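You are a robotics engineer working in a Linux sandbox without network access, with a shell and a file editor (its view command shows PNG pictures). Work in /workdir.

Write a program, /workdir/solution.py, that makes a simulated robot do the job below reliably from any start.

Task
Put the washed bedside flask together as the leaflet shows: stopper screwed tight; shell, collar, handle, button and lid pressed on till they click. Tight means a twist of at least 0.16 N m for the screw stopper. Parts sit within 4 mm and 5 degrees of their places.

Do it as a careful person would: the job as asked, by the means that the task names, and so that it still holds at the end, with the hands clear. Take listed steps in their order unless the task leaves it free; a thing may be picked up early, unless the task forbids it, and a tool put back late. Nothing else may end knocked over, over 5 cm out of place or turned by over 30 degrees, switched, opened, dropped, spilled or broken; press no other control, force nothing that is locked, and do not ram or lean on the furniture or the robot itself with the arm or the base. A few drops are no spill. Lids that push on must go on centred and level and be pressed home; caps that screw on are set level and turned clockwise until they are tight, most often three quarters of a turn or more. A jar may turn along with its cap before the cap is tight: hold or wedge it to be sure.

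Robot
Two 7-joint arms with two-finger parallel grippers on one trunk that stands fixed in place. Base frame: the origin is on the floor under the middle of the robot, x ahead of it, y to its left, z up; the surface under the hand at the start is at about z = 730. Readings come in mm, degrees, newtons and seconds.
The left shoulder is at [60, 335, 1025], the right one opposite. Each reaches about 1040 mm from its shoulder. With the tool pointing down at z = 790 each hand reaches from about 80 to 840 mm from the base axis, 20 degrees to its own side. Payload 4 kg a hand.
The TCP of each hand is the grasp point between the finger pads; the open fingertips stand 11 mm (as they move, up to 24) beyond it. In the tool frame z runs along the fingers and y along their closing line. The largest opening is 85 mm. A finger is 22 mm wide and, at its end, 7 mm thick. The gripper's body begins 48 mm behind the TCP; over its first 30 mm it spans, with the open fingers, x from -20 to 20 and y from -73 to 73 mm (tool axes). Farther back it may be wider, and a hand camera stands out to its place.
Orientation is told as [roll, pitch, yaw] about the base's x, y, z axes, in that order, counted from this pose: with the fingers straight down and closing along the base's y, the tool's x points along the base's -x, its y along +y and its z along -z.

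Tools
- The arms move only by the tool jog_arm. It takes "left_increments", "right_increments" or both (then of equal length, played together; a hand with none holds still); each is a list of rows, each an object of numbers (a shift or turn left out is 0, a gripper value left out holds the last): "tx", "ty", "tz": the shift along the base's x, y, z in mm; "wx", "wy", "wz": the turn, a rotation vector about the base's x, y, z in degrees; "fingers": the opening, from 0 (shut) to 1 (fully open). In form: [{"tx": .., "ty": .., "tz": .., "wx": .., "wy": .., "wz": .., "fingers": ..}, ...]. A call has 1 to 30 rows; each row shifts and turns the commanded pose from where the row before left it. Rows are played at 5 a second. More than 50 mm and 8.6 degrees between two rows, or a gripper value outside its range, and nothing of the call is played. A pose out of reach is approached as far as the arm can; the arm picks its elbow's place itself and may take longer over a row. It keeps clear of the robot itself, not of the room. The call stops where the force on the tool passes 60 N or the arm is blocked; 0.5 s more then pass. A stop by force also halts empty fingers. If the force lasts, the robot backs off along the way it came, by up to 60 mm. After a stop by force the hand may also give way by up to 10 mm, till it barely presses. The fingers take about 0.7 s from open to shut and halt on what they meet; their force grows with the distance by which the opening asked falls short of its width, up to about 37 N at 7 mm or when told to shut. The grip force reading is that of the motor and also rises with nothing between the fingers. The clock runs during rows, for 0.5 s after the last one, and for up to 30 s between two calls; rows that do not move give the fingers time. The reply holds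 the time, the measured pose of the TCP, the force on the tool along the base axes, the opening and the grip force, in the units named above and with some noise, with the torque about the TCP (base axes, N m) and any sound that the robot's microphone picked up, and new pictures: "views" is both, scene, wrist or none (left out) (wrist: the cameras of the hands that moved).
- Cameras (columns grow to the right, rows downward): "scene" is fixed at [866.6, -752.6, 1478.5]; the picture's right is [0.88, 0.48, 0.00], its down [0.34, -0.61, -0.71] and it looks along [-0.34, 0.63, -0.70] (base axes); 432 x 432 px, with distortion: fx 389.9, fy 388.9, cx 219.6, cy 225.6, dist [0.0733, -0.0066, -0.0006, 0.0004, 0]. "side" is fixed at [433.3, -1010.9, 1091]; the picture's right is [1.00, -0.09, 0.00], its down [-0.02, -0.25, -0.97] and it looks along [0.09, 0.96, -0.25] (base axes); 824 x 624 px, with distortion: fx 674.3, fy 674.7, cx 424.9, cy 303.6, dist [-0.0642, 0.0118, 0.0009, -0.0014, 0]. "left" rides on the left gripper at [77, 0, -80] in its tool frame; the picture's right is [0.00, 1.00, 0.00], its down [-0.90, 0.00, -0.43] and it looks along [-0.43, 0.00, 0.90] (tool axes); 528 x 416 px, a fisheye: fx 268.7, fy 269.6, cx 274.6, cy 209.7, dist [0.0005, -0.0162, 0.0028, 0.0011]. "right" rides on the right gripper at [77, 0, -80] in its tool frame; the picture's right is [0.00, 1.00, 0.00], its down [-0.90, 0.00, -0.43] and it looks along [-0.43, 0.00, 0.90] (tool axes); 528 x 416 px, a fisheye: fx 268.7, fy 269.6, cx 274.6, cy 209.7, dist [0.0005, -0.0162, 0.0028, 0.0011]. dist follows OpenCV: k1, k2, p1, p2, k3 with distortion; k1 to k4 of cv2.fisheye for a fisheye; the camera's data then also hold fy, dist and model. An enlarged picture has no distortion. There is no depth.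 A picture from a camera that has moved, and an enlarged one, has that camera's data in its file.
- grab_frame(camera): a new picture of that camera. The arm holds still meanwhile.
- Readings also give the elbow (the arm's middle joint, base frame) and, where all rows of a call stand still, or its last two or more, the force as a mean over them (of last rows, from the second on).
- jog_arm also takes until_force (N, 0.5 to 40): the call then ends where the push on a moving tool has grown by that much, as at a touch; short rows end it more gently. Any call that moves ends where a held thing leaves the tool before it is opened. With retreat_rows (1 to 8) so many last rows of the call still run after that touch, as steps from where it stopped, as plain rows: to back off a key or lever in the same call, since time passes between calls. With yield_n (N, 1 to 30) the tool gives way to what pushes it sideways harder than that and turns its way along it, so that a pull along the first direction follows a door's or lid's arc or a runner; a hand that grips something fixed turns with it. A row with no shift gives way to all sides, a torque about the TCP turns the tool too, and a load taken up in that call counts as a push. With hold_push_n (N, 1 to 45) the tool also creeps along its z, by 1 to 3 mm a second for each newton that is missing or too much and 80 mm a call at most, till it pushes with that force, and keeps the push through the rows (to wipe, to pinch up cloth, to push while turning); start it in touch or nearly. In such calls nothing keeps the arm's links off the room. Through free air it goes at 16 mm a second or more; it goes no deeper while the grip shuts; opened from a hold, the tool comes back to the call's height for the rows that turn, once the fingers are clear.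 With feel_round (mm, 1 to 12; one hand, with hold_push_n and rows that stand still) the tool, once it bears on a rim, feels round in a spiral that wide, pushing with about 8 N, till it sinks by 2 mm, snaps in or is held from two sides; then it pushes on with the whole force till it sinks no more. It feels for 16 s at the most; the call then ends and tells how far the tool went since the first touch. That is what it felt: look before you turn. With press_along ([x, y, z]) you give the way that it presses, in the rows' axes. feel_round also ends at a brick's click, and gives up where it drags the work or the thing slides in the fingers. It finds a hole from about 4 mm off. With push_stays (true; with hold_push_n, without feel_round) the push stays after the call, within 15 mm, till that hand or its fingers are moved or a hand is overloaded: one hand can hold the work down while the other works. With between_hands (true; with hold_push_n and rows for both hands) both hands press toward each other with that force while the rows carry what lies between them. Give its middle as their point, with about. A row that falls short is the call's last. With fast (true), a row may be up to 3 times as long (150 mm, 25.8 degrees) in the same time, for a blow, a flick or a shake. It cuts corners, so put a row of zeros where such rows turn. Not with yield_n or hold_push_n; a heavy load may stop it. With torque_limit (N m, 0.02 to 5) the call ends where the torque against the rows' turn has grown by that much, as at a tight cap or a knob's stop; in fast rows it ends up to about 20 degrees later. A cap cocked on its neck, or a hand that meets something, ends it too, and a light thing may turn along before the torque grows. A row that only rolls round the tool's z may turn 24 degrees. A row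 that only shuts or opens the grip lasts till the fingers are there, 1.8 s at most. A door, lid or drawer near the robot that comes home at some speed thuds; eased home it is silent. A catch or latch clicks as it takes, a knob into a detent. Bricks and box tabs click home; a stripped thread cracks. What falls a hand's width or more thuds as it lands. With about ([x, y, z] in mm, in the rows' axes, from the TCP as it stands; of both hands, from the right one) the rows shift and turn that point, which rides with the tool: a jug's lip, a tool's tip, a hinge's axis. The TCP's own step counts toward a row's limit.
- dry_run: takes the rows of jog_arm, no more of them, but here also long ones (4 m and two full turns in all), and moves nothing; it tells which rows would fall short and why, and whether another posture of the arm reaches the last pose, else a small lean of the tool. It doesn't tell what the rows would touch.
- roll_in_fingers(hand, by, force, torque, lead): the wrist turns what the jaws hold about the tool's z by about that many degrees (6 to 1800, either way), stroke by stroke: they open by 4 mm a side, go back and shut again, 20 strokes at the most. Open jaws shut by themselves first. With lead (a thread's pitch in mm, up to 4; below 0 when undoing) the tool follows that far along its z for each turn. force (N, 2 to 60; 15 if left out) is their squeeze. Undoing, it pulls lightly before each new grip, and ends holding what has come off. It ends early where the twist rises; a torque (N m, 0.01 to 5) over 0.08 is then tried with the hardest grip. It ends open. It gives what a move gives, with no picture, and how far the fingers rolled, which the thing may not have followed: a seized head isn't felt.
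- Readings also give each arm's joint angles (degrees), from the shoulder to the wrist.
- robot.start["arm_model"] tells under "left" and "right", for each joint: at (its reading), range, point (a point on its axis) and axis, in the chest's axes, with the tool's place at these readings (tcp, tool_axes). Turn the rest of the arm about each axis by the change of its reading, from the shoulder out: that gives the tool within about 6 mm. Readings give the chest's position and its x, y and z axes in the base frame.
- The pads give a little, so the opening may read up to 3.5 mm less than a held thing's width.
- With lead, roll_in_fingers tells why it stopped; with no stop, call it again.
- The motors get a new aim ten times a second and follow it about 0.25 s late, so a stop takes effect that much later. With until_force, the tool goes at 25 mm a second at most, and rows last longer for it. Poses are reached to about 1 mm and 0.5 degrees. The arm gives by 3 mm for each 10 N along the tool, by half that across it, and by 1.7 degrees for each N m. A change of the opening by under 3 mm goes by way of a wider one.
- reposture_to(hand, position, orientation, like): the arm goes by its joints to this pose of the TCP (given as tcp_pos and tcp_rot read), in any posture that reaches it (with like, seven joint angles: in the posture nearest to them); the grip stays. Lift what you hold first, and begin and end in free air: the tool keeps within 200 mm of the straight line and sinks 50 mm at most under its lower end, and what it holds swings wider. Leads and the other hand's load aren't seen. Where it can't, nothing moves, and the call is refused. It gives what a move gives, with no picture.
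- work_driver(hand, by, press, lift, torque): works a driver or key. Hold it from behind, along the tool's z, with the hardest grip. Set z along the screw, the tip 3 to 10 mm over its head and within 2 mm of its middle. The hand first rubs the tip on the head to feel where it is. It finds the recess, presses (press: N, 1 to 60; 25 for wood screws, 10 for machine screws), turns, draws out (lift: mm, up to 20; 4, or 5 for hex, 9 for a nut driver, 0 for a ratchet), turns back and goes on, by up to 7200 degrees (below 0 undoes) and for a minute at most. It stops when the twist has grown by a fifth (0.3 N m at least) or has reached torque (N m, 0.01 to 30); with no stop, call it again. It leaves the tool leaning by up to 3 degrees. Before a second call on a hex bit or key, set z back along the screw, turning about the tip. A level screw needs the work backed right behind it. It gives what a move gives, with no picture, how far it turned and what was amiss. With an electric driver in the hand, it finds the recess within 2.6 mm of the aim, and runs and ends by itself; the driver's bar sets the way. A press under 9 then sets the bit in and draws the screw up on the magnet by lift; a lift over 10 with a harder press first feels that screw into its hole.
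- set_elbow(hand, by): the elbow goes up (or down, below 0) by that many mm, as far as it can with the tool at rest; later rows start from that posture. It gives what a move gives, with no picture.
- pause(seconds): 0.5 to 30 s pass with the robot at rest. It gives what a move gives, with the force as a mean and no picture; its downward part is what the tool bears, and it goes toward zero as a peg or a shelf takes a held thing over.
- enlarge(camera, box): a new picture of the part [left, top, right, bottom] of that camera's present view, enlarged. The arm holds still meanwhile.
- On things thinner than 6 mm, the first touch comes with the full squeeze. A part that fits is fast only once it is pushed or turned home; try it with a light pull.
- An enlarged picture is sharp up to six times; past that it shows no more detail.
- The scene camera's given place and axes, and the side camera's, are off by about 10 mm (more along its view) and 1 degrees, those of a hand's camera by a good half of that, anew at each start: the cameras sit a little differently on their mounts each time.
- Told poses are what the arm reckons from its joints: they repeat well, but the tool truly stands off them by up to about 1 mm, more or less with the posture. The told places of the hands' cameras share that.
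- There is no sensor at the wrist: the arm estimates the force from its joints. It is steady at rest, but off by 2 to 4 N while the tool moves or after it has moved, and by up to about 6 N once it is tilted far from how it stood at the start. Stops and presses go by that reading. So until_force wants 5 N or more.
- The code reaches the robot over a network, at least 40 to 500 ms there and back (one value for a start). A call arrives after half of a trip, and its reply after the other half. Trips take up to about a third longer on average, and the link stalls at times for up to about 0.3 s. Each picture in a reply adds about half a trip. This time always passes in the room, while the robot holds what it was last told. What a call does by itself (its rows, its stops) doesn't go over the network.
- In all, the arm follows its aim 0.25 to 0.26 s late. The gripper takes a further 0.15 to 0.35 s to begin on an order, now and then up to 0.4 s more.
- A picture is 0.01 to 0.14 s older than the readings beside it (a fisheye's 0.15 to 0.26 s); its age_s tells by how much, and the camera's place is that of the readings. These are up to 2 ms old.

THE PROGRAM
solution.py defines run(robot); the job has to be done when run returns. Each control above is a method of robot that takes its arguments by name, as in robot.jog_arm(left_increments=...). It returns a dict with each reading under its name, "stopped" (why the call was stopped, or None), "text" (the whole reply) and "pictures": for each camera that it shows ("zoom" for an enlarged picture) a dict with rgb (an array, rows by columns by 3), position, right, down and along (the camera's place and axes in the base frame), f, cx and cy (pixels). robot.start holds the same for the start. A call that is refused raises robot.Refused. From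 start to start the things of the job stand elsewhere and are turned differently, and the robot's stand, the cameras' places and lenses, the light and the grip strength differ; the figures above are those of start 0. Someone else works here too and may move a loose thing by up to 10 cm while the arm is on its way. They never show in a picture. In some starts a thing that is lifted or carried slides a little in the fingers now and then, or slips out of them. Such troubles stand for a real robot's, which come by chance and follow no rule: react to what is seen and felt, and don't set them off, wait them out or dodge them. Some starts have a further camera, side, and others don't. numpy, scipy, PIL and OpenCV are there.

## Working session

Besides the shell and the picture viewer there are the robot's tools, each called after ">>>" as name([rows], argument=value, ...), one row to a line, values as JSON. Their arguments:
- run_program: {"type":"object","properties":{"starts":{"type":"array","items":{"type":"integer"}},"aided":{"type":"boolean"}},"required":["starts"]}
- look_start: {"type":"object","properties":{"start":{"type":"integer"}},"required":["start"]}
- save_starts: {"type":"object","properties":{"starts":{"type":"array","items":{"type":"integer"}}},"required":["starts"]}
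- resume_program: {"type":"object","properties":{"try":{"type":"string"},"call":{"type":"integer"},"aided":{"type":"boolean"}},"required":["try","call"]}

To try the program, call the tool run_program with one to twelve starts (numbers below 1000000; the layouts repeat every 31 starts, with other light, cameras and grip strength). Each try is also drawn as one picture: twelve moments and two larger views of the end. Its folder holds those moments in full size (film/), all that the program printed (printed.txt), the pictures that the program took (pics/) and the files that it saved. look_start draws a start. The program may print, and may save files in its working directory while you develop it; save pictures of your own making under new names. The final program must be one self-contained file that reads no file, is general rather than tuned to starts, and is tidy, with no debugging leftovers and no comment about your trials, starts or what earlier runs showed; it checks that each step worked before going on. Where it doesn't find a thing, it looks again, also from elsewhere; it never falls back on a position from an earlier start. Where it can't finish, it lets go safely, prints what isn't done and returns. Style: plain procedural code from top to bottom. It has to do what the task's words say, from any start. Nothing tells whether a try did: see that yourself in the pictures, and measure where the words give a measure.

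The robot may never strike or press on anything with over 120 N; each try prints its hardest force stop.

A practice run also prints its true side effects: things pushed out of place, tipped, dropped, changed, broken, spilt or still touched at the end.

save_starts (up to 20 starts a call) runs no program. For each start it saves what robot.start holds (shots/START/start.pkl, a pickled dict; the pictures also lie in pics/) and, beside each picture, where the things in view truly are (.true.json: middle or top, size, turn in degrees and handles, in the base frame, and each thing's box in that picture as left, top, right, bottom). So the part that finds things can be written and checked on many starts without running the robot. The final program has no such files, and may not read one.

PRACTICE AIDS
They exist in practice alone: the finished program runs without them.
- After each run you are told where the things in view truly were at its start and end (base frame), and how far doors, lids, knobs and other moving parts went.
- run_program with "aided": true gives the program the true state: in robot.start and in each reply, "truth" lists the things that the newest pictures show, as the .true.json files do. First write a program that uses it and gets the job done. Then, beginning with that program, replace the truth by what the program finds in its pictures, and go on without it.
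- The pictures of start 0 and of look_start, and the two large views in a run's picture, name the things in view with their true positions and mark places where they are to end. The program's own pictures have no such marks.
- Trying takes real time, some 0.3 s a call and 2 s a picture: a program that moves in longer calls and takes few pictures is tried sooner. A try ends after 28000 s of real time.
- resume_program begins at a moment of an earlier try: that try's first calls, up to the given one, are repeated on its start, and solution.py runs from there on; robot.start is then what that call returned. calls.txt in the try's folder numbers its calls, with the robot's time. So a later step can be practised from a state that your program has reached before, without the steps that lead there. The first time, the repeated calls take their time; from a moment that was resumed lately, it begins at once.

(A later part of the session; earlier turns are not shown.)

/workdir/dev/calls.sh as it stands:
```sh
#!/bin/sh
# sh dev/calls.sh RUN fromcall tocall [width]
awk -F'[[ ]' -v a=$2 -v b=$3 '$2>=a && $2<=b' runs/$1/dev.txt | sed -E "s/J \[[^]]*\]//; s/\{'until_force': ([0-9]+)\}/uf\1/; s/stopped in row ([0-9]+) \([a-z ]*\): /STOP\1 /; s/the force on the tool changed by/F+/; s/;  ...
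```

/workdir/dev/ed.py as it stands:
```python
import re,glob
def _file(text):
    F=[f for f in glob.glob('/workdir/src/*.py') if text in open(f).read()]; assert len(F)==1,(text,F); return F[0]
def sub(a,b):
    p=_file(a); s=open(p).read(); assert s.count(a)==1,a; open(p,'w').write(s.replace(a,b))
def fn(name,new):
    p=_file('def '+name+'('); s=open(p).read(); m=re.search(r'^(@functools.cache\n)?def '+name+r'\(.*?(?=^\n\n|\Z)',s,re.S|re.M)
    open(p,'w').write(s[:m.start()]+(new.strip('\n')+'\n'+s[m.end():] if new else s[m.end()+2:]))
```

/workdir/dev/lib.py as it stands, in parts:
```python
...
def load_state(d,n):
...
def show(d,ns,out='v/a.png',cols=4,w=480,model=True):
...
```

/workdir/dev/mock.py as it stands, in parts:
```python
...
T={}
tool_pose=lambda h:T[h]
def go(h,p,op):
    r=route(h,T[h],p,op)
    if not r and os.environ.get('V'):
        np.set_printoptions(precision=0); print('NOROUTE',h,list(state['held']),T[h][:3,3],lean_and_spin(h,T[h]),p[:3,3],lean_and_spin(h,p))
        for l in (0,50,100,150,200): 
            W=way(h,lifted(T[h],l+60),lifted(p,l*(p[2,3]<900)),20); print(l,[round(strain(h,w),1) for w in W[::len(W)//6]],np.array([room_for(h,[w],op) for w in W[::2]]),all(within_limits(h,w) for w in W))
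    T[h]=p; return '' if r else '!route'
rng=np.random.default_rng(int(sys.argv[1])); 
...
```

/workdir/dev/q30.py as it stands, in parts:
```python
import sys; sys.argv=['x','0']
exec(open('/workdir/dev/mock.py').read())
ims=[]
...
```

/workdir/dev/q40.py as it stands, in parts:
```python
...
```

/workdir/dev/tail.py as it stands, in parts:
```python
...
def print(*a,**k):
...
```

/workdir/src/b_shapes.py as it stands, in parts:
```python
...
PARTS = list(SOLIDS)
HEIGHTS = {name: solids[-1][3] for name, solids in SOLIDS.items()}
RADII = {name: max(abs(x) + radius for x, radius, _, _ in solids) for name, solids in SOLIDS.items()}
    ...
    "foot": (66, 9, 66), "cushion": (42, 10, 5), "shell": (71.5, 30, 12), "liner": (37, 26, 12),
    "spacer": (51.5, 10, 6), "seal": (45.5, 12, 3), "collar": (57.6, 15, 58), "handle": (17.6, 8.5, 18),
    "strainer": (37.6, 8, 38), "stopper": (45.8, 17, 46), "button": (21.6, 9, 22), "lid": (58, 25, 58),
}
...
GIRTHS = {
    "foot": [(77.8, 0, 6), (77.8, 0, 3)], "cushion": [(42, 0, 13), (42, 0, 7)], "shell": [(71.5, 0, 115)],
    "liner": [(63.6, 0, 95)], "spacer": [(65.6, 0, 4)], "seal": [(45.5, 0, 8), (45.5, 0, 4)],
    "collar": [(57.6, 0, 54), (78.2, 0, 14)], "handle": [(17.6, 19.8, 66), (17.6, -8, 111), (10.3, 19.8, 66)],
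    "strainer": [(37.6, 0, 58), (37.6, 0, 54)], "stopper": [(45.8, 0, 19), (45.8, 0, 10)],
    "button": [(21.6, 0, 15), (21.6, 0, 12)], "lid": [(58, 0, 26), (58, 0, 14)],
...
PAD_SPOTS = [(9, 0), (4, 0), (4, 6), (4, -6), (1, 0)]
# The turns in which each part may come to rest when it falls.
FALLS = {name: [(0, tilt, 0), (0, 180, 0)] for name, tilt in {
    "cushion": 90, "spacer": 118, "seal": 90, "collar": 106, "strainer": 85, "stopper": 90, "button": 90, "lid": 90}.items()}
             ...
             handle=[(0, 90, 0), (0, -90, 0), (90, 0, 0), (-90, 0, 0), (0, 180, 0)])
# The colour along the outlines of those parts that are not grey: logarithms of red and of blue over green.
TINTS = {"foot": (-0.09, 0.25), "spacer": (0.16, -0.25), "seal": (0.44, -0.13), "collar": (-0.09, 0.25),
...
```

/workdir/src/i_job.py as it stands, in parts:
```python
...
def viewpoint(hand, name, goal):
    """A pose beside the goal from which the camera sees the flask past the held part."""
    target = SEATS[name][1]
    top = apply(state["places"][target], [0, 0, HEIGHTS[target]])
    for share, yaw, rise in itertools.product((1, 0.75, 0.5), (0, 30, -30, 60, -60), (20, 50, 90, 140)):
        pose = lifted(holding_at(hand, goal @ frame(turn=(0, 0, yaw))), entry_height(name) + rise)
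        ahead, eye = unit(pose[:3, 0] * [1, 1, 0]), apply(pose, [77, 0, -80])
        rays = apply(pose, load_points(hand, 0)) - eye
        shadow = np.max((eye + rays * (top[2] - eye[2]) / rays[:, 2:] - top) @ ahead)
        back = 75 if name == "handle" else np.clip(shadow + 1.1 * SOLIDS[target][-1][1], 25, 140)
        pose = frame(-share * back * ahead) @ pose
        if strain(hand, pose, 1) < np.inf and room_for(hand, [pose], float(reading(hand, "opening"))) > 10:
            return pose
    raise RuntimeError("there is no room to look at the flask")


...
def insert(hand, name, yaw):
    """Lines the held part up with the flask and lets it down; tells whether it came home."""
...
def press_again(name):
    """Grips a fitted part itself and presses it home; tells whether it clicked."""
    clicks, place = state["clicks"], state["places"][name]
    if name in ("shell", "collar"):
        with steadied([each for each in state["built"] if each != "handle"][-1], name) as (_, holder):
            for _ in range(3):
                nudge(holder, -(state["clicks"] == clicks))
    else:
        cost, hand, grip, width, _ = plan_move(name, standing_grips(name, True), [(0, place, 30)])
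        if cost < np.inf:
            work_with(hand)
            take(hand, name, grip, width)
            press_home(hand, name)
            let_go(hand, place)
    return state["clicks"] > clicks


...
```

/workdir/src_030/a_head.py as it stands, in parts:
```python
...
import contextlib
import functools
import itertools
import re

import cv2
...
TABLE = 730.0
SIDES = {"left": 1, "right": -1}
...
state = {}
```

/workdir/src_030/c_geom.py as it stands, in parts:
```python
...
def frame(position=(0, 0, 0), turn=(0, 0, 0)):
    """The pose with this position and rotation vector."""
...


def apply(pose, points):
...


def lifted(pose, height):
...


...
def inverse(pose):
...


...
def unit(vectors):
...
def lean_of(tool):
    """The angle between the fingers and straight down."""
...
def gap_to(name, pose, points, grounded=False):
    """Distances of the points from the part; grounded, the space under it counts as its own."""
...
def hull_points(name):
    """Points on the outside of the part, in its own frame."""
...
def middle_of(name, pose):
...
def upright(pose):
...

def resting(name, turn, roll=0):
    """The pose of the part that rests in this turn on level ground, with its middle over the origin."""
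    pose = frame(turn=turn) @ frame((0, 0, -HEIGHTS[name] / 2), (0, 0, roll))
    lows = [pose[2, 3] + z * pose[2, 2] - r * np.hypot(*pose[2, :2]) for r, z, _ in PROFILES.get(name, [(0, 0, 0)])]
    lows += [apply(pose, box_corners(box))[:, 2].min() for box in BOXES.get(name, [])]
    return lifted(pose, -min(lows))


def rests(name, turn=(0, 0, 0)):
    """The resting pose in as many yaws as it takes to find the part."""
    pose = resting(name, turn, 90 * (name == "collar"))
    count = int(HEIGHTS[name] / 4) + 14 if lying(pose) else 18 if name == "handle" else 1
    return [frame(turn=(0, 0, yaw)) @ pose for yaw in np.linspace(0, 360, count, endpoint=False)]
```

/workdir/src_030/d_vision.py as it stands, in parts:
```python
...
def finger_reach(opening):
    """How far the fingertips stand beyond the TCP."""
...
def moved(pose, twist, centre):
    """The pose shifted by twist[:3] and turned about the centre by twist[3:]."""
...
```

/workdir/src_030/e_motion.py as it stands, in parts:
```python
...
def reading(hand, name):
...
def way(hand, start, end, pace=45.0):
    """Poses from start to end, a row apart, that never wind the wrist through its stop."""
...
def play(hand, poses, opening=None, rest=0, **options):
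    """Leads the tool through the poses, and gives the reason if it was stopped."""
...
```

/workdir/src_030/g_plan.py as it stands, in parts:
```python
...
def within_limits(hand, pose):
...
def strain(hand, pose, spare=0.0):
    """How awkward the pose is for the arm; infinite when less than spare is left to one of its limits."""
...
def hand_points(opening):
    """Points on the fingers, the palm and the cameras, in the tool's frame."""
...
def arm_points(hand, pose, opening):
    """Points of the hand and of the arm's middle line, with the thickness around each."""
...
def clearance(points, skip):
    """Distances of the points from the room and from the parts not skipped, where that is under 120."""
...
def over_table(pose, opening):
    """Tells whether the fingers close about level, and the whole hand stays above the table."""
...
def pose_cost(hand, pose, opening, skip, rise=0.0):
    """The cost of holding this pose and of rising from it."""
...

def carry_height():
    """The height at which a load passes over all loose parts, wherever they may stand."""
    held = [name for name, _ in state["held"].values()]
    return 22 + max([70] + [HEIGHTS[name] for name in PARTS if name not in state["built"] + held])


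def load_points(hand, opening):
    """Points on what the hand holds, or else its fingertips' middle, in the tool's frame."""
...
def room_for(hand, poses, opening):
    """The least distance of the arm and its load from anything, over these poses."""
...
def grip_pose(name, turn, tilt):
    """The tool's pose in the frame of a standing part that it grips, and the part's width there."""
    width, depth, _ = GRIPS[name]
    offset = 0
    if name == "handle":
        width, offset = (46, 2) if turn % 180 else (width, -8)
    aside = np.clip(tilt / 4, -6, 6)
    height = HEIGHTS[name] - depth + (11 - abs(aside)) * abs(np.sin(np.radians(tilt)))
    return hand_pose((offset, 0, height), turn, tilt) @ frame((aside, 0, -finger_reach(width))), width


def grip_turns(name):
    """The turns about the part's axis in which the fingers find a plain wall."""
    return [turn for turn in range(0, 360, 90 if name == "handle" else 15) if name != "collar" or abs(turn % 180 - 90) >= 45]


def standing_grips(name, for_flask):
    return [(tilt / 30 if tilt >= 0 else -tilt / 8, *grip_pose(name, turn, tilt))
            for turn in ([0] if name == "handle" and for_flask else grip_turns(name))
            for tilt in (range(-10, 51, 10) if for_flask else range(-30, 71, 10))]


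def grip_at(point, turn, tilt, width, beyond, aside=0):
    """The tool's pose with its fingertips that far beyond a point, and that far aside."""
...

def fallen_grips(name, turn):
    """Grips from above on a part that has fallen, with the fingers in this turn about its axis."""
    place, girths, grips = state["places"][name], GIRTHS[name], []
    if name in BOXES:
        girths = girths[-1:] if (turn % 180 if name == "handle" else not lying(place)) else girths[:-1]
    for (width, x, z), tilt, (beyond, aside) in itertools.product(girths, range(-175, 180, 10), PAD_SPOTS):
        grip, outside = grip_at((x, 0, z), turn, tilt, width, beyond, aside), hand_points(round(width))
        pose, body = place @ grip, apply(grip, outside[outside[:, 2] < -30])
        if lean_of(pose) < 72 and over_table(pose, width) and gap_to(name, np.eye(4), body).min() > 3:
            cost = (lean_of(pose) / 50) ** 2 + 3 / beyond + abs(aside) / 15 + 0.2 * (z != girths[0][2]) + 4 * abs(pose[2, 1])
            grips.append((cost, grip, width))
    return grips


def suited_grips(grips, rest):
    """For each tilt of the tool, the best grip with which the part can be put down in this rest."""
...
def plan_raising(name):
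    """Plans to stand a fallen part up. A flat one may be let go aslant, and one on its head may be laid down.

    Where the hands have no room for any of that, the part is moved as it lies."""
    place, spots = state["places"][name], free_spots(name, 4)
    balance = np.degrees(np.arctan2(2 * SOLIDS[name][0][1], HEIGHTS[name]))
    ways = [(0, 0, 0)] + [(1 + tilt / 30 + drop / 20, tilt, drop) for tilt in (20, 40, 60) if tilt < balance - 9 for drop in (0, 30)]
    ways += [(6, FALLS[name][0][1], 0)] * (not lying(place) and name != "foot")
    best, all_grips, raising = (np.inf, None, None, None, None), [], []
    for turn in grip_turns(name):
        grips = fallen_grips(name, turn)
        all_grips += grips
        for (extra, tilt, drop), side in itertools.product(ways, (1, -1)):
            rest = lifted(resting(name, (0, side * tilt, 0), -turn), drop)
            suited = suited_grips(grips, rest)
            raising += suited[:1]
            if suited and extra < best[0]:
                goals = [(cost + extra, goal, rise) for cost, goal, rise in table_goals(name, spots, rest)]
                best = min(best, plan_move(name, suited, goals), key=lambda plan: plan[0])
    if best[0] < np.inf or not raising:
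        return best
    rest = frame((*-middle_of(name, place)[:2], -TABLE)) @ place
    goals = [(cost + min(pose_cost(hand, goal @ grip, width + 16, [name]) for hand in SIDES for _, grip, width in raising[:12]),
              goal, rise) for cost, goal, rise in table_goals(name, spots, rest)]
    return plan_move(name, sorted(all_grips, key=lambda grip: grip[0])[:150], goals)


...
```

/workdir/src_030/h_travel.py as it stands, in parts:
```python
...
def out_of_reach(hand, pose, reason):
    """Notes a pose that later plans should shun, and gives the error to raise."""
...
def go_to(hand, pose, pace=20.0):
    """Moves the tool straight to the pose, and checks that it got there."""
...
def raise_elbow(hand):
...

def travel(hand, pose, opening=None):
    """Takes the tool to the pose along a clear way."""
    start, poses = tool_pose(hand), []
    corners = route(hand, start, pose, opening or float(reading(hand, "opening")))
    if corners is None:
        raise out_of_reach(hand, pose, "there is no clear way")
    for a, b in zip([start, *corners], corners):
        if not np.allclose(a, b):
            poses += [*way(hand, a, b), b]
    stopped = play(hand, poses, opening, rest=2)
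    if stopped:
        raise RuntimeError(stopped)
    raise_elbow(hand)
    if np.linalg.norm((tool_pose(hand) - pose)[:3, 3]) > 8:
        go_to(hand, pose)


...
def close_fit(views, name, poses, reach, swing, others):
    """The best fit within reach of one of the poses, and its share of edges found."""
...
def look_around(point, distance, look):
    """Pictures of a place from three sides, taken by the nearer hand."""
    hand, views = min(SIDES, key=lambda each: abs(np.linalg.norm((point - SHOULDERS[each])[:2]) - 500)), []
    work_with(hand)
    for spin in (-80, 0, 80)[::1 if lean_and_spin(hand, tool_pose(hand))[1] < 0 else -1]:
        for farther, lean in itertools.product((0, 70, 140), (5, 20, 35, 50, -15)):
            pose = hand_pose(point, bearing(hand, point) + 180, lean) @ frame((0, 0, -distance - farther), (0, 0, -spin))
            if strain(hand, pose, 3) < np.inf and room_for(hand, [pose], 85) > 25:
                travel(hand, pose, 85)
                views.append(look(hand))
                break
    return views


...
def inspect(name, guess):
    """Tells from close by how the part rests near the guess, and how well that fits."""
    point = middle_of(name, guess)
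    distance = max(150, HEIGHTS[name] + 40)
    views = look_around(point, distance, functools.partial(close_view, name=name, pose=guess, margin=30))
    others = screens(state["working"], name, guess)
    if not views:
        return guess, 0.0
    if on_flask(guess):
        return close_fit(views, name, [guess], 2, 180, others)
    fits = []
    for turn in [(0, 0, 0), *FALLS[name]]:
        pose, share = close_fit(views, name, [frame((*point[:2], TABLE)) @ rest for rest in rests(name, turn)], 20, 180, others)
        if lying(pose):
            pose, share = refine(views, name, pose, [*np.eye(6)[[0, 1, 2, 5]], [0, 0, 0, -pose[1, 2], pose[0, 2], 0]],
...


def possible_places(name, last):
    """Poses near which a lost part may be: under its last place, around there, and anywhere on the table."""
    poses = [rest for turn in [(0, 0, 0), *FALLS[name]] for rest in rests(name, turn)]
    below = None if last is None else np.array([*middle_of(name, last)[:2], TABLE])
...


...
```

```bash
cd /workdir && sh dev/calls.sh 030_start8 274 305 190 | grep -v FITS | grep -vE "jog r 1[0-9] " | head -20; export OPENBLAS_NUM_THREADS=1; python - <<'E'
exec(open('/workdir/dev/lib.py').read())
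show('030_start8',[199,202,275,229,231,233])
E
sed -n '/^def finger_reach/,/^def make_view/p' src/d_vision.py
```

```text
[275 626s] SIGHT collar ok 0.66 [586.5 85.8 776.1] moved [ 1.6 -0.5 0. ] err [ 0.2 -0.2 0.6] dyaw 0.6 tilt 106 z [697.0,832.0]
[276 628s] jog r 3 [586.8,26.5,837.4] [-11.6,-40.1,96.7] F [-1.5,0.6,-0.1] Tz -0.04 op 74.4 0.1 
[278 634s] jog r 3 [587.4,26.9,771.2] [-11.6,-40.0,96.6] F [-1.7,-0.7,3.5] Tz 0.11 op 67.7 28.5 
[279 636s] jog r 9 [586.7,26.7,853.6] [-11.5,-40.1,96.5] F [-1.7,0.7,-0.9] Tz -0.11 op 74.4 0.1 
[279 636s] TROUBLE collar: the fingers did not get it
[279 636s] ===== search collar
[281 643s] jog l 13 [575.6,61.2,911.0] [-5.0,0.8,71.8] F [-0.8,0.0,0.1] Tz -0.08 op 85.2 0.0 
[283 647s] jog l 14 [576.7,61.4,911.1] [0.3,5.2,152.2] F [-1.0,-2.1,-1.1] Tz 0.06 op 85.2 0.1 
[285 650s] jog l 14 [575.6,61.3,910.9] [4.9,0.9,-128.0] F [-1.6,-0.9,-1.0] Tz -0.07 op 85.2 0.1 
[286 652s] set l 0 {'by': 9.781092593427957} [575.7,61.2,911.2] [4.9,0.9,-128.0] F [-2.1,-0.5,-0.7] Tz -0.03 op 85.2 0.1 
[287 652s] INSPECT collar 0.56 [594.3 64.9 768.1] axis [ 0.3 -0.9 -0.3] [0.19,0.45,0.56,0.17] err [-1.2 0.2 1.1] dyaw 0.7 tilt 106 z [697.0,832.0]
[287 652s] ===== collar
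[287 652s] PLAN collar 4.0 right tilt 65.0 goal [545.6 -24.2 730. ] -0.0
[288 664s] jog l 13 [449.7,450.0,1060.0] [0.2,0.1,-83.5] F [-0.8,-1.1,0.2] Tz 0.04 op 85.2 0.0 
[290 668s] SIGHT collar ok 0.71 [587.2 93.2 777.1] moved [ 0.9 -1.2 0. ] err [ 0.1 -0.9 1.2] dyaw 0.5 tilt 106 z [697.0,832.0]
[291 670s] jog r 3 [601.7,36.0,840.9] [-11.2,-41.1,110.6] F [-1.3,1.0,0.4] Tz 0.07 op 74.4 0.1 
[293 675s] jog r 3 [602.2,36.0,770.6] [-11.6,-41.0,111.2] F [-0.9,1.2,1.5] Tz -0.08 op 69.2 28.5 
[294 678s] jog r 9 [601.8,36.5,857.5] [-11.6,-40.9,111.3] F [-0.8,-0.1,-2.4] Tz -0.06 op 73.6 0.0 
[294 678s] TROUBLE collar: the fingers did not get it
[294 678s] ===== search collar
def finger_reach(opening):
    """How far the fingertips stand beyond the TCP."""
    return np.sqrt(57.15 ** 2 - (opening / 2 - 5.5) ** 2) - 32.6


def finger_links(opening):
    """Points on the outside of each link of the two fingers, in the tool's frame."""
    tip, half, share = finger_reach(opening), opening / 2, opening / 85
    inner, outer = (half + 7.5, tip - 44.5), (half + 25.5, tip - 51)
    knuckle = (55.5 + 7 * np.sqrt(abs(share)), -63.5 - 24 * share)
    links = [((half + 3.7, tip - 3.7), (half + 3.7, tip - 36), 11, 3.7), ((half + 7, tip - 11), inner, 11, 6),
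             (inner, outer, 13.5, 6), (outer, knuckle, 13.5, 6), (inner, (13, -77), 19.5, 6),
             (knuckle, (30, -84), 13.5, 6), ((0, -79), (22, -79), 22, 20)]
    pieces = []
    for (start, end, wide, thick), side in itertools.product(links, (-1, 1)):
        corners = box_corners([-1, -1, -1, 1, 1, 1]) * [wide, thick, thick]
        centres = np.linspace([0, *start], [0, *end], 4) * [1, side, 1]
        pieces.append((centres[:, None] + corners).reshape(-1, 3))
    return pieces


def make_view(hand, picture, tool, opening):
```

View /workdir/v/a.png

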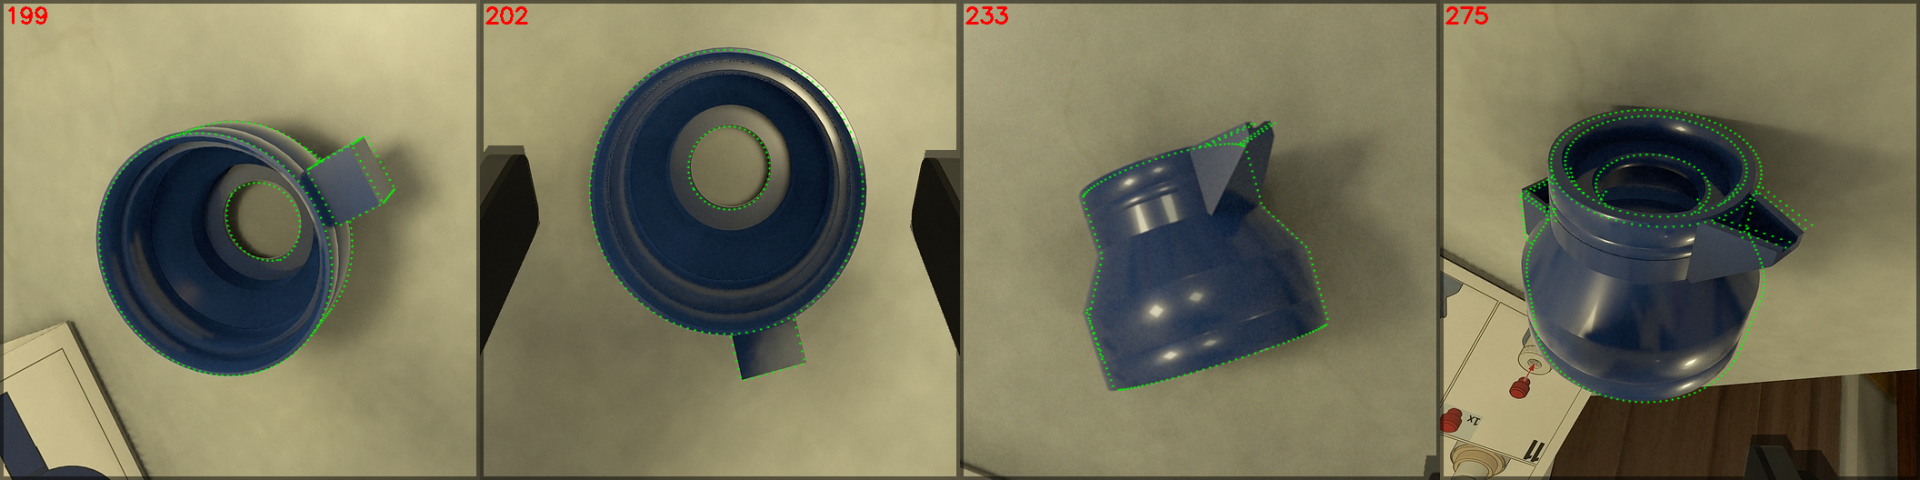

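```bash
cd /workdir && export OPENBLAS_NUM_THREADS=1 && grep -h "SLID" runs/0{26,27,28,30}_*/dev.txt | sed -E 's/.*GRIP ([a-z]+) SLID.* d (\[[^]]*\] [-0-9.]+) err (\[[^]]*\]).*tilt ([0-9]+).*/\1 \2 e\3 t\4/; s/ +/ /g' | tr '\n' ';'; cat > v/e.py <<'E'
exec(open('dev/ed.py').read())
sub('import functools\n','import functools\nimport heapq\n')
fn('carry_height','''def loose_parts():
    return [name for name in PARTS if name not in state["built"] + [held for held, _ in state["held"].values()]]


def carry_height():
    """The height at which a load passes over all loose parts."""
    return 22 + max([40] + [HEIGHTS[name] for name in loose_parts()])


def headroom(points):
    """How far the points are above the loose parts near them, which someone may have moved."""
    tops = np.full(len(points), TABLE + 25)
    for name in loose_parts():
        place = state["places"].get(name)
        near = place is None or np.hypot(*(points - middle_of(name, place)).T[:2]) < 100 + RADII[name]
        tops = np.maximum(tops, near * (TABLE + HEIGHTS[name]))
    return np.min(points[:, 2] - tops)
''')
fn('room_for','''def room_for(hand, pose, opening):
    """The least distance of the arm and its load from anything."""
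    points = np.vstack([arm_points(hand, pose, opening), np.insert(apply(pose, load_points(hand, opening)), 3, 0, axis=1)])
    return np.min(clearance(points[:, :3], state["held"].get(hand, [])[:1]) - points[:, 3])
''')
fn('route','''def cheapest_path(first, last, step_cost, estimate):
    """The cheapest path through a grid that never goes back along its first axis; None if there is none."""
    steps = [step for step in itertools.product((0, 1), (-1, 0, 1), (-1, 0, 1)) if any(step)]
    queue, done = [(0, 0, [first])], set()
    while queue:
        _, cost, path = heapq.heappop(queue)
        if path[-1] == last:
            return path
        if path[-1] not in done:
            done.add(path[-1])
            for node in {tuple(map(sum, zip(path[-1], step))) for step in steps} - done:
                total = cost + step_cost(path[-1], node)
                if total < np.inf:
                    heapq.heappush(queue, (total + estimate(node), total, [*path, node]))
    return None


def route(hand, start, end, opening):
    """Poses of a clear way from start to end, over or around things. A load is kept low over the table."""
    outside = np.vstack([hand_points(round(opening))[::5], load_points(hand, opening)])
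    burden = 0.5 * (hand in state["held"])
    line = [start, *way(hand, start, lifted(end, (start - end)[2, 3]), 25 if burden else 35)]
    heights = [apply(pose, outside)[:, 2].min() - TABLE - 12 for pose in line]
    first, last = ((index, 0, math.ceil(heights[index] / 25)) for index in (0, len(line) - 1))
    sideways, least = unit(np.cross([0, 0, 1], (end - start)[:3, 3])), min(3, 2 * room_for(hand, start, opening) - 1)

    def pose_at(along, aside, level):
        return frame(25 * aside * sideways) @ lifted(line[along], 25 * level - heights[along])

    @functools.cache
    def in_reach(along, aside, level):
        return along < len(line) and abs(aside) < 8 and 0 <= level < 22 and within_limits(hand, pose_at(along, aside, level))

    @functools.cache
    def risk(node):
        pose = pose_at(*node)
        room = room_for(hand, pose, opening)
        crowding = (max(0, 25 - room) / 4) ** 2 + max(0, 12 - headroom(apply(pose, outside))) / 2
        return crowding + min(strain(hand, pose), 6) if room > least else np.inf

    def step_cost(a, b):
        if b != last and not in_reach(*b):
            return np.inf
        return math.dist(a, b) * (1 + burden * b[2] + (max(risk(a), risk(b)) if a[:2] != b[:2] else 0))

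    path = cheapest_path(first, last, step_cost, lambda node: math.dist(node, last) * (1.2 + 3 * burden))
    return path and [*(pose_at(*node) for node in path), end]
''')
fn('travel','''def travel(hand, pose, opening=None):
    """Takes the tool to the pose along a clear way."""
    poses = route(hand, tool_pose(hand), pose, opening or float(reading(hand, "opening")))
    if poses is None:
        raise out_of_reach(hand, pose, "there is no clear way")
    stopped = play(hand, poses, opening, rest=2)
    if stopped:
        raise RuntimeError(stopped)
    raise_elbow(hand)
    if np.linalg.norm((tool_pose(hand) - pose)[:3, 3]) > 8:
        go_to(hand, pose)
''')
sub('room_for(hand, [pose], 85)','room_for(hand, pose, 85)')
sub('room_for(hand, [pose], float','room_for(hand, pose, float')
sub('import itertools\n','import itertools\nimport math\n')
E
python v/e.py; grep -n "room_for" src/*.py | cut -c1-100; python - <<'E'
s=open('dev/mock.py').read()
a=s.index('def go(h'); b=s.index('rng=')
s=s[:a]+'''def go(h,p,op):
    t=time.time(); r=route(h,T[h],p,op)
    if r and os.environ.get('V'):
        L=load_points(h,op); W=[T[h],*r]
        print(' ',h[0],state['held'].get(h,'-')[0][:4],f'{time.time()-t:.1f}s',len(r),'step',round(max(np.linalg.norm((b-a)[:3,3]) for a,b in zip(W,r))),'room',round(min(room_for(h,w,op) for w in r)),*[round((apply(w,L)[:,2].min()-730)/10) for w in r[::2]]*(h in state['held']),end=';')
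    T[h]=p; return '' if r else '!route'
'''+s[b:]
open('dev/mock.py','w').write(s)
E
V=1 python dev/mock.py 0 24
```

```text
handle [ 2.6 -0.1 3.3] 1.5 e[-0.3 1.1 0.4] t3;handle [2.5 0.3 4.6] 1.7 e[-0.2 0.6 -4.8] t2;button [12.1 0.3 -6.7] 12.0 e[ 0.8 -0.8 13.5] t1;button [-0.4 -0.2 5.1] -0.0 e[ 0.4 -0.6 -0. ] t1;button [-0.5 0.2 2.2] -0.0 e[ 0.1 1.4 -0.1] t0;button [0.7 0.1 2.8] -0.2 e[-0.7 0.5 0.5] t0;button [ 0. -0. 3.] -0.1 e[ 0.3 0.6 -3. ] t0;stopper [0.1 0.4 0.1] 3.7 e[ 0.1 1.1 -0.3] t4;stopper [-4.5 0. 1.1] -1.8 e[-2.8 0.7 -2.2] t0;lid [-2.7 0. 1.1] -2.3 e[ 0.3 -0.5 -0.3] t3;lid [-2.3 -0.2 0.8] -2.3 e[-0.6 0.1 -3. ] t0;liner [ 0.4 -0.5 -3.1] 0.1 e[0.2 0.3 2.7] t0;liner [ 1.1 -0.4 -2.6] 0.4 e[1.2 0.8 5.4] t0;liner [ 0.4 -0.2 -1.9] 0.3 e[0.8 0.2 2.6] t0;liner [ 0.5 -0.3 -2.3] 0.3 e[1.1 0.7 4.7] t0;liner [ 0.8 -0.1 -2.6] -0.4 e[ 0.8 -0. 2. ] t0;liner [ 1.1 -0. -2.1] 0.5 e[ 0.3 -0.2 2. ] t0;liner [ 0.5 0.2 -2.4] 0.3 e[ 0.5 -0.3 4.8] t1;button [-0.8 -0.3 2.6] 1.1 e[-0.4 0.5 -3.1] t1;button [-0.9 -0.3 2.3] 0.9 e[-1.7 0.7 -5.5] t1;button [-1.1 0.3 2.4] 0.9 e[-0.6 0.1 -2.5] t1;button [-1.1 0.2 2.3] 1.0 e[-1.1 0.5 -2.8] t1;button [-1.1 0. 2.4] 1.1 e[-0.3 0.1 -2.4] t0;handle [-48.7 -0.3 1.2] -18.1 e[-25.7 8. -21.1] t0;lid [-2.1 -0.4 9.3] -0.6 e[-0.6 -0.5 -0.5] t1;lid [-1.8 -0.3 9.5] -0.3 e[-0.3 -0.1 -9.7] t1;cushion [-2.6 0.2 4.1] -3.5 e[ 0.5 -1.4 1.1] t37;handle [-0.8 0.1 6.8] 1.7 e[ 1.6 -1.5 -4. ] t3;handle [10.3 -0.8 5.6] 6.0 e[1.9 6.1 1.8] t1;cushion [-0. 0. 0.] -0.0 e[-153.7 276.5 20.9] t90;cushion [-0.5 -0.1 -0.6] 4.8 e[ 0.3 -0.3 -0.6] t90;cushion [-0.2 -0.6 3.8] 1.3 e[ 1.3 -0.3 -0.5] t0;cushion [-0.1 -0.3 3.6] 1.3 e[ 1.8 0.5 -4.6] t1;cushion [ 0.3 -0.4 5.3] 1.5 e[ 0.8 -0.9 -0.3] t1;cushion [ 0.2 -0. 5.8] 0.4 e[ 0.5 -0.1 -5.4] t2;handle [-0.6 -0. 0.4] -2.7 e[-3.5 -0.8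 -0.5] t0;cushion [-3.6 -0.7 2.6] -0.9 e[-0.6 2.6 0.2] t90;handle [8.2 0.7 2.7] 4.4 e[-0.8 0.7 -0. ] t3;handle [4.1 0.6 3.9] 2.2 e[-1.7 0.5 -3.6] t1;handle [2.1 0.6 3.7] 1.5 e[-1.1 0.5 -0.9] t3;handle [2.6 0. 3.6] 1.6 e[-1. 0.3 -4.3] t2;liner [-0.9 -0.2 4.7] -0.2 e[-0.3 -0.3 -0.1] t0;liner [-0.8 -0. 4.8] -0.2 e[ 0.2 -0.6 -5.2] t0;src/g_plan.py:110:def room_for(hand, pose, opening):
src/g_plan.py:140:    sideways, least = unit(np.cross([0, 0, 1], (end - start)[:3, 3])), min(3, 2 * 
src/g_plan.py:152:        room = room_for(hand, pose, opening)
src/h_travel.py:170:            if strain(hand, pose, 3) < np.inf and room_for(hand, pose, 85) > 25:
src/i_job.py:146:        if strain(hand, pose, 1) < np.inf and room_for(hand, pose, float(reading(ha
  r - 0.2s 18 step 284 room 30;  r foot 1.8s 24 step 32 room 22 1 6 11 16 19 19 19 19 14 11 6 1;  r - 1.0s 21 step 274 room -4;  l - 0.2s 22 step 260 room 28;  l cush 0.7s 18 step 67 room 0 1 6 11 14 14 14 11 6 1;  l - 0.8s 17 step 118 room 0;  l shel 2.0s 25 step 120 room 0 1 6 11 16 19 19 19 19 19 14 9 4 13;  l - 0.2s 12 step 53 room 0;  l line 1.6s 19 step 176 room 0 1 6 9 14 16 19 14 9 4 19;  l - 0.2s 14 step 139 room 0;  l spac 3.3s 26 step 213 room -10 1 4 4 4 9 14 16 21 21 16 11 6 1;  l - 0.2s 16 step 144 room 0;  l seal 3.6s 28 step 213 room -26 1 4 4 4 4 9 14 19 24 21 16 11 6 1;  l - 0.1s 7 step 119 room 12;  l coll 2.4s 25 step 216 room 0 1 6 6 6 9 14 19 24 19 14 9 4 23;  l - 0.2s 21 step 94 room 0;  r - 0.1s 12 step 61 room 36;  l - 0.1s 17 step 192 room 26;  l - 0.1s 17 step 182 room 26;  r - 0.1s 12 step 49 room 46;  l - 0.3s 18 step 167 room 29;  l hand 0.1s 12 step 34 room 22 1 4 6 4 4 1;  l - 0.3s 19 step 31 room 0;  l hand 0.3s 21 step 106 room 25 1 4 4 6 6 6 4 4 4 4 12;  l - 0.2s 20 step 99 room 22;  r - 0.0s 6 step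 217 room 28;  r stra 2.2s 21 step 230 room 0 1 6 11 16 21 24 19 14 9 4 24;  r - 0.1s 10 step 175 room 6;  r stop 2.0s 25 step 240 room -38 1 6 11 16 21 26 26 24 19 14 9 4 25;  l - 0.0s 3 step 6 room 55;  r - 0.2s 11 step 30 room 0;  l - 0.2s 17 step 166 room 25;  l - 0.1s 17 step 157 room 25;  r - 0.2s 17 step 239 room 27;  r butt 1.1s 23 step 262 room 0 1 6 11 16 21 26 24 19 14 9 4 27;  r - 0.1s 13 step 186 room 15;  r lid 2.2s 30 step 268 room -44 1 4 4 4 9 14 19 24 29 26 21 16 11 6 1;  l - 0.0s 3 step 6 room 55;  r - 0.3s 20 step 62 room 0;  l - 0.1s 17 step 166 room 25;  l - 0.1s 17 step 157 room 25;24 40s stay2.1/1.3 foo>T:r0,1.3 col:l0,4.0 [l-110,0.0] han>T:l20,1.6 sto:r-10,4.9 [l-120,0.3] but:r40,3.1 [l-120,0.3]
```

```bash
cd /workdir && export OPENBLAS_NUM_THREADS=1 && cat > v/e.py <<'E'
exec(open('dev/ed.py').read())
sub('''    line = [start, *way(hand, start, lifted(end, (start - end)[2, 3]), 25 if burden else 35)]''','''    line = [start, *way(hand, start, lifted(end, (start - end)[2, 3]), 25 if burden else 34)[:-1], end]''')
E
python v/e.py; V=1 python dev/mock.py 0 24 | tr ';' '\n' | grep -v " - 0.[0-3]s.*step [234]" | tr '\n' ';'
```

```text
  r - 1.5s 23 step 42 room 30;  r foot 1.5s 23 step 32 room 22 1 6 11 16 19 19 19 19 14 11 6 3;  l - 0.9s 25 step 42 room 24;  l cush 0.4s 15 step 25 room 22 1 6 11 14 14 14 11 8;  l shel 1.0s 20 step 34 room 16 1 6 11 16 19 19 19 19 19 14;  l line 0.6s 12 step 35 room 26 1 6 9 14 16 21;  l spac 2.2s 17 step 42 room 26 1 4 4 4 9 14 16 21 22;  l seal 2.0s 19 step 35 room 26 1 4 6 6 6 9 14 19 24 22;  l coll 1.0s 16 step 36 room 19 1 6 6 6 9 14 19 24;  l hand 0.1s 11 step 34 room 25 1 4 6 6 4 3;  l hand 0.3s 20 step 38 room 28 1 4 4 6 6 6 6 6 9 14;  r stra 1.5s 12 step 34 room 23 1 6 11 16 21 26;  r - 0.8s 16 step 27 room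 6;  r stop 0.5s 15 step 32 room 6 1 6 11 16 21 26 26 25;  l - 0.0s 3 step 6 room 55;  r - 1.6s 21 step 27 room 24;  r butt 0.6s 13 step 29 room 25 1 6 11 16 21 26 27;  r lid 2.1s 19 step 42 room 25 1 4 4 4 9 14 19 24 29 28;  l - 0.0s 3 step 6 room 55;24 30s stay2.1/1.3 foo>T:r0,1.3 col:l0,4.0 [l-110,0.0] han>T:l20,1.6 sto:r-10,4.9 [l-120,0.3] but:r40,3.1 [l-120,0.3];
```

```bash
cd /workdir && export OPENBLAS_NUM_THREADS=1 && grep -n "FALLS\|rests(\|resting(" src/*.py dev/lib.py dev/q40.py | cut -c1-170; cat > v/e.py <<'E'
exec(open('dev/ed.py').read())
sub('''    def pose_at(along, aside, level):''','''    @functools.cache
    def pose_at(along, aside, level):''')
sub('''        if b != last and not in_reach(*b):
''','''        if not (b == last or in_reach(*b)) or math.dist(pose_at(*a)[:3, 3], pose_at(*b)[:3, 3]) > 48:
''')
s=open('src/b_shapes.py').read(); a=s.index('# The turns in which each part may'); b=s.index('# The colour along')
open('src/b_shapes.py','w').write(s[:a]+'''# How each part may rest on the table: its tilt, and its roll about its own axis.
RESTS = {name: [(0, 0), (tilt, 0), (180, 0)] for name, tilt in {
    "cushion": 90, "spacer": 118, "seal": 90, "strainer": 85, "stopper": 90, "button": 90, "lid": 90}.items()}
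RESTS.update(foot=[(0, 0), (180, 0)], shell=[(0, 0), (90, 0)], liner=[(0, 0), (90, 0)],
             collar=[(0, 0), (106, 57), (106, -57), (180, 0)],
             handle=[(0, 0), (90, 0), (90, 90), (90, 180), (90, -90), (180, 0)])
'''+s[b:])
sub('''def resting(name, turn, roll=0):
    """The pose of the part that rests in this turn on level ground, with its middle over the origin."""
    pose = frame(turn=turn) @''','''def resting(name, tilt, roll):
    """The pose of the part that rests so on level ground, with its middle over the origin."""
    pose = frame(turn=(0, tilt, 0)) @''')
sub('def rests(name, turn=(0, 0, 0)):','def rests(name, tilt=0, roll=0):')
sub('resting(name, turn, 90 * (name == "collar"))','resting(name, tilt, roll)')
sub('''    for turn in [(0, 0, 0), *FALLS[name]]:
        pose, share = close_fit(views, name, [frame((*point[:2], TABLE)) @ rest for rest in rests(name, turn)], 20''','''    for angles in RESTS[name]:
        pose, share = close_fit(views, name, [frame((*point[:2], TABLE)) @ rest for rest in rests(name, *angles)], 20''')
sub('[rest for turn in [(0, 0, 0), *FALLS[name]] for rest in rests(name, turn)]','[rest for angles in RESTS[name] for rest in rests(name, *angles)]')
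sub('FALLS[name][0][1]','RESTS[name][1][0]')
sub('resting(name, (0, side * tilt, 0), -turn)','resting(name, side * tilt, -turn)')
fn('grip_turns','''def grip_turns(name):
    return range(0, 360, 90 if name == "handle" else 15)
''')
fn('standing_grips','''def standing_grips(name, for_flask):
    turns = [turn for turn in grip_turns(name) if name != "collar" or abs(turn % 180 - 90) >= 45]
    return [(tilt / 30 if tilt >= 0 else -tilt / 8, *grip_pose(name, turn, tilt))
            for turn in ([0] if name == "handle" and for_flask else turns)
            for tilt in (range(-10, 51, 10) if for_flask else range(-30, 71, 10))]
''')
fn('fallen_grips','''def meets_spout(place, tool, width):
    """Tells whether a wider piece of the collar would meet the fingers as they come down and shut."""
    x, y, z = np.vstack([apply(inverse(lifted(tool, rise)) @ place, hull_points("collar")) for rise in (0, 15, 30)]).T
    return np.any((abs(x) < 14) & (abs(y) > width / 2 + 1.2) & (z < finger_reach(width) + 2))


def fallen_grips(name, turn):
    """Grips from above on a part that has fallen, with the fingers in this turn about its axis."""
    place, girths, grips = state["places"][name], GIRTHS[name], []
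    if name == "handle":
        girths = girths[-1:] if turn % 180 else girths[:-1]
    for (width, x, z), tilt, (beyond, aside) in itertools.product(girths, range(-175, 180, 10), PAD_SPOTS):
        grip, outside = grip_at((x, 0, z), turn, tilt, width, beyond, aside), hand_points(round(width))
        pose, body = place @ grip, apply(grip, outside[outside[:, 2] < -30])
        if lean_of(pose) > 72 or not over_table(pose, width) or gap_to(name, np.eye(4), body).min() < 3:
            continue
        if name != "collar" or not meets_spout(place, pose, width):
            cost = (lean_of(pose) / 50) ** 2 + 3 / beyond + abs(aside) / 15 + 0.2 * (z != girths[0][2]) + 4 * abs(pose[2, 1])
            grips.append((cost, grip, width))
    return grips
''')
sub('width, offset = (46, 2) if turn % 180 else (width, -8)','width, offset = (46, 2) if turn % 180 else (width, 12)')
sub('"handle": (17.6, 8.5, 18)','"handle": (17.6, 22, 46)')
sub('"stopper": (45.8, 17, 46)','"stopper": (45.8, 20, 46)')
sub('"collar": (57.6, 15, 58)','"collar": (57.6, 17, 58)')
E
python v/e.py; cat > v/q.py <<'E'
exec(open('/workdir/dev/lib.py').read())
for r,n,name in(('030_start8',273,'collar'),('030_start8',199,'collar'),('030_start0',298,'handle'),('029_start27',307,'handle')):
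    load_state(r,n); p=state['places'][name]; print(r,name,p[:3,3].round(),p[:3,2].round(1),[len(fallen_grips(name,t)) for t in grip_turns(name)])
    c,h,g,w,goal=plan_raising(name); print(c,h,w,None if h is None else (lean_of(p@g),lean_of(goal@g),goal[2,2:]))
    if h is None:
        for t in grip_turns(name):
            G=fallen_grips(name,t); S=suited_grips(G,resting(name,0,-t))
            print(t,[(round(lean_of(p@g)),[(round(strain(h,p@g,5),1),round(pose_cost(h,p@g,w+16,[name],90),1)) for h in SIDES][1]) for c,g,w in S])
E
python v/q.py | sed 's/np.float64//g'
```

```text
src/b_shapes.py:68:FALLS = {name: [(0, tilt, 0), (0, 180, 0)] for name, tilt in {
src/b_shapes.py:70:FALLS.update(foot=[(0, 180, 0)], shell=[(0, 90, 0)], liner=[(0, 90, 0)],
src/c_geom.py:149:def resting(name, turn, roll=0):
src/c_geom.py:157:def rests(name, turn=(0, 0, 0)):
src/c_geom.py:159:    pose = resting(name, turn, 90 * (name == "collar"))
src/f_survey.py:129:    places = {name: table_fits(views, name, rests(name), STEP, 1)[0][0] for name in ("foot", "shell", "collar", "strainer")}
src/f_survey.py:133:            for pose, score in table_fits(views, name, rests(name), count=3 if name in places else 10)]
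src/g_plan.py:358:    ways += [(6, FALLS[name][0][1], 0)] * (not lying(place) and name != "foot")
src/g_plan.py:364:            rest = lifted(resting(name, (0, side * tilt, 0), -turn), drop)
src/h_travel.py:208:    for turn in [(0, 0, 0), *FALLS[name]]:
src/h_travel.py:209:        pose, share = close_fit(views, name, [frame((*point[:2], TABLE)) @ rest for rest in rests(name, turn)], 20, 180, others)
src/h_travel.py:219:    poses = [rest for turn in [(0, 0, 0), *FALLS[name]] for rest in rests(name, turn)]
030_start8 collar [585.  86. 776.] [ 0.  -1.  -0.3] [0, 0, 0, 0, 0, 0, 0, 0, 41, 22, 0, 0, 0, 0, 0, 0, 0, 0, 0, 0, 39, 28, 0, 0]
4.019297408850951 right 78.2 ((40.55086735992553), (25.000000000000036), array([  0.77, 754.94]))
030_start8 collar [ 854. -137.  794.] [ 0.  0. -1.] [65, 65, 65, 60, 18, 0, 0, 0, 14, 56, 65, 65, 65, 65, 64, 56, 14, 0, 0, 0, 18, 60, 65, 65]
7.91574945134632 right 78.2 ((35.00000000000004), (39.00000000000003), array([ -0.28, 775.21]))
030_start0 handle [ 811. -319.  740.] [-0.1  1.  -0. ] [0, 25, 0, 26]
inf None None None
0 []
90 [(5, (inf, inf)), (15, (inf, inf)), (25, (inf, inf)), (35, (inf, inf)), (45, (inf, inf))]
180 []
270 [(25, (inf, inf)), (35, (inf, inf)), (45, (inf, inf)), (55, (inf, inf)), (65, (inf, inf))]
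029_start27 handle [374. 222. 738.] [ 0. -1.  0.] [0, 26, 0, 25]
inf None None None
0 []
90 [(24, ((0.3), inf)), (34, ((0.7), inf)), (44, (inf, inf)), (54, (inf, inf)), (64, (inf, inf))]
180 []
270 [(4, ((0.6), inf)), (14, ((0.3), inf)), (24, ((0.3), inf)), (34, ((0.2), inf)), (44, ((0.2), inf))]
```

```bash
cd /workdir && export OPENBLAS_NUM_THREADS=1 && cat > v/q.py <<'E'
exec(open('/workdir/dev/lib.py').read())
load_state('029_start27',307); name='handle'; p=state['places'][name]
for c,g,w in suited_grips(fallen_grips(name,270),resting(name,0,-270))[:3]:
    P=arm_points('left',p@g,26); d=clearance(P[:,:3],[name])-P[:,3]; i=d.argmin(); print(d[i].round(1),P[i].round(),[(n,gap_to(n,q,P[i,:3],upright(q)).round().item()) for n,q in state['places'].items() if gap_to(n,q,P[i,:3])<40])
E
python v/q.py; sed -n '/^def table_fits/,$p' src/f_survey.py
```

```text
0.0 [331. 144. 740.   0.] [('seal', 0.0), ('handle', 19.0)]
0.0 [331. 144. 738.   0.] [('seal', 0.0), ('handle', 19.0)]
1.9 [331. 150. 738.   0.] [('seal', 2.0), ('handle', 19.0)]
def table_fits(views, name, poses, slack=0, count=10, near=None):
    """Fitted poses of the part on free places of the table with their scores, the best first."""
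    peaks = [(score, pose) for rest in poses if views for score, pose in likely_places(views, name, rest, slack, 20)
             if near is None or np.linalg.norm(middle_of(name, pose) - near) < 260]
    fits = []
    for _, pose in sorted(peaks, key=lambda peak: -peak[0]):
        repeats = sum(np.linalg.norm((middle_of(name, pose) - middle_of(name, other))[:2]) < 25 for other, _ in fits)
        if len(fits) == count or repeats > 1 or not unoccupied(name, pose, state["places"]):
            continue
        if name == "collar":
            turned = [pose @ frame(turn=(0, 0, yaw)) for yaw in range(0, 360, 8)]
            pose = max((slide_search(views, name, each, level_grid(2, 2), 3) for each in turned), key=lambda e: e[1])[0]
        pose, share = refine(views, name, pose, np.eye(6)[table_freedoms(name, pose)], reaches=(3, 2, 1.5, 1))
        in_sight = sum(edge_match(view, name, pose, np.zeros((1, 3)), STEP)[1, 0] for view in views)
        in_reach = min(np.linalg.norm((pose[:3, 3] - shoulder)[:2]) for shoulder in SHOULDERS.values()) < 940
        trust = in_sight / (in_sight + len(views) / 8) * (1 if in_reach else 0.5)
        fits.append((pose, share * trust * colour_match(views, name, pose)))
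    return sorted(fits, key=lambda fit: -fit[1])


def find_parts(views):
    """Calibrates the hand cameras on the plainest parts, then finds the others."""
    fingers = [(unmasked(view), "fingers") for view in views if view["opening"] > 84]
    places = {name: table_fits(views, name, rests(name), STEP, 1)[0][0] for name in ("foot", "shell", "collar", "strainer")}
    for reach, search in ((5, 8), (2, 4), (1.2, 0)):
        adjust_mounts([*itertools.product(views, places), *fingers], places, reach, search)
    fits = [(score, name, pose) for name in PARTS
            for pose, score in table_fits(views, name, rests(name), count=3 if name in places else 10)]
    places = {}
    for score, name, pose in sorted(fits, key=lambda fit: -fit[0]):
        if score > 0.17 and name not in places and unoccupied(name, pose, places):
            places[name] = pose
    for reach in (1.5, 1.0, 0.7, 0.5):
        adjust_mounts([*itertools.product(views, places), *fingers], places, reach)
    return places


def agreed_edges(views):
    """Points in the room at which several views see the same edge, with the weight of each."""
    ground = np.dstack([*np.indices(np.multiply(TILES, TILE // STEP)) * STEP, np.zeros(np.multiply(TILES, TILE // STEP))])
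    images = [cv2.GaussianBlur(view["log"], (0, 0), 0.8) for view in views]
    found = []
    for height in range(0, 310, 6):
        points = ground + CORNER + [0, 0, height]
        total, power, count = 0, 0, 0
        for view, image in zip(views, images):
            pixels = project(view, points)
            free, level = cv2.erode(sample(view["free"], pixels), np.ones((5, 5))), sample(image, pixels)
            slope = np.dstack([cv2.Sobel(level, -1, 1, 0), cv2.Sobel(level, -1, 0, 1)])
            size = np.einsum("ijk,ijk->ij", slope, slope)
            total = total + slope * (free / np.sqrt(size + 0.3))[..., None]
            power, count = power + free * size / (size + 0.3), count + free
        pairs = cv2.blur(np.einsum("ijk,ijk->ij", total, total) - power, (3, 3))
        agreed = (pairs > 0.55 * count * (count - 1) + 1.2) & (cv2.erode(count, np.ones((3, 3))) > 2.5)
        found.append(np.column_stack([points[agreed], pairs[agreed] / count[agreed] ** 1.6]))
    return np.vstack(found)


def find_obstacles(views, places):
    """A map of how high other things than the parts stand on the table."""
    edges = agreed_edges(views)
    points, weights = edges[:, :3], edges[:, 3]
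    votes = np.zeros(len(points))
    for view in views:
        pixels = project(view, points)
        seen = ndimage.map_coordinates(view["free"], pixels.T[::-1], order=0) > 0
        cells = tuple(pixels[seen].round().astype(int).T[::-1])
        best = np.zeros(view["free"].shape)
        np.maximum.at(best, cells, weights[seen])
        votes[seen] += np.where(weights[seen] > 0.92 * ndimage.maximum_filter(best, 3)[cells], 1, -1.5)
    keep = (votes > 0) & (points[:, 2] > TABLE + 10) & (points[:, 0] > 240)
    for name, pose in places.items():
        keep &= gap_to(name, pose, points) > np.where(points[:, 2] > TABLE + 25, 16, 35)
    heights = np.zeros(np.multiply(TILES, TILE // STEP))
    np.maximum.at(heights, tuple(((points[keep] - CORNER)[:, :2] // STEP).astype(int).T), points[keep, 2] - TABLE)
    clusters = ndimage.label(ndimage.binary_dilation(heights, iterations=2))[0]
    return heights * (np.bincount(clusters.ravel(), heights.ravel() > 0) >= 14)[clusters]


def map_room():
    """Maps the distance from all but the parts. What lies far from them counts as blocked."""
    cells = np.dstack(np.indices(state["heights"].shape)) * STEP + CORNER[:2]
    for name, pose in state["places"].items():
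        middle = middle_of(name, pose)
        state["heights"][gap_to(name, pose, np.insert(cells, 2, middle[2], axis=2)) < 12] = 0
        state["known"].append(middle[:2])
    inside = cv2.fillConvexPoly(np.zeros(cells.shape[:2], np.uint8),
                                cv2.convexHull(np.int32((state["known"] - CORNER[:2])[:, ::-1] / STEP)), 1)
    unknown = STEP * ndimage.distance_transform_edt(1 - inside) > 160
    empty = np.arange(100) * STEP >= np.where(unknown, 1000, ndimage.grey_closing(state["heights"], 5))[..., None]
    state["room"] = (STEP * ndimage.distance_transform_edt(empty) - STEP).astype(np.float32)
```

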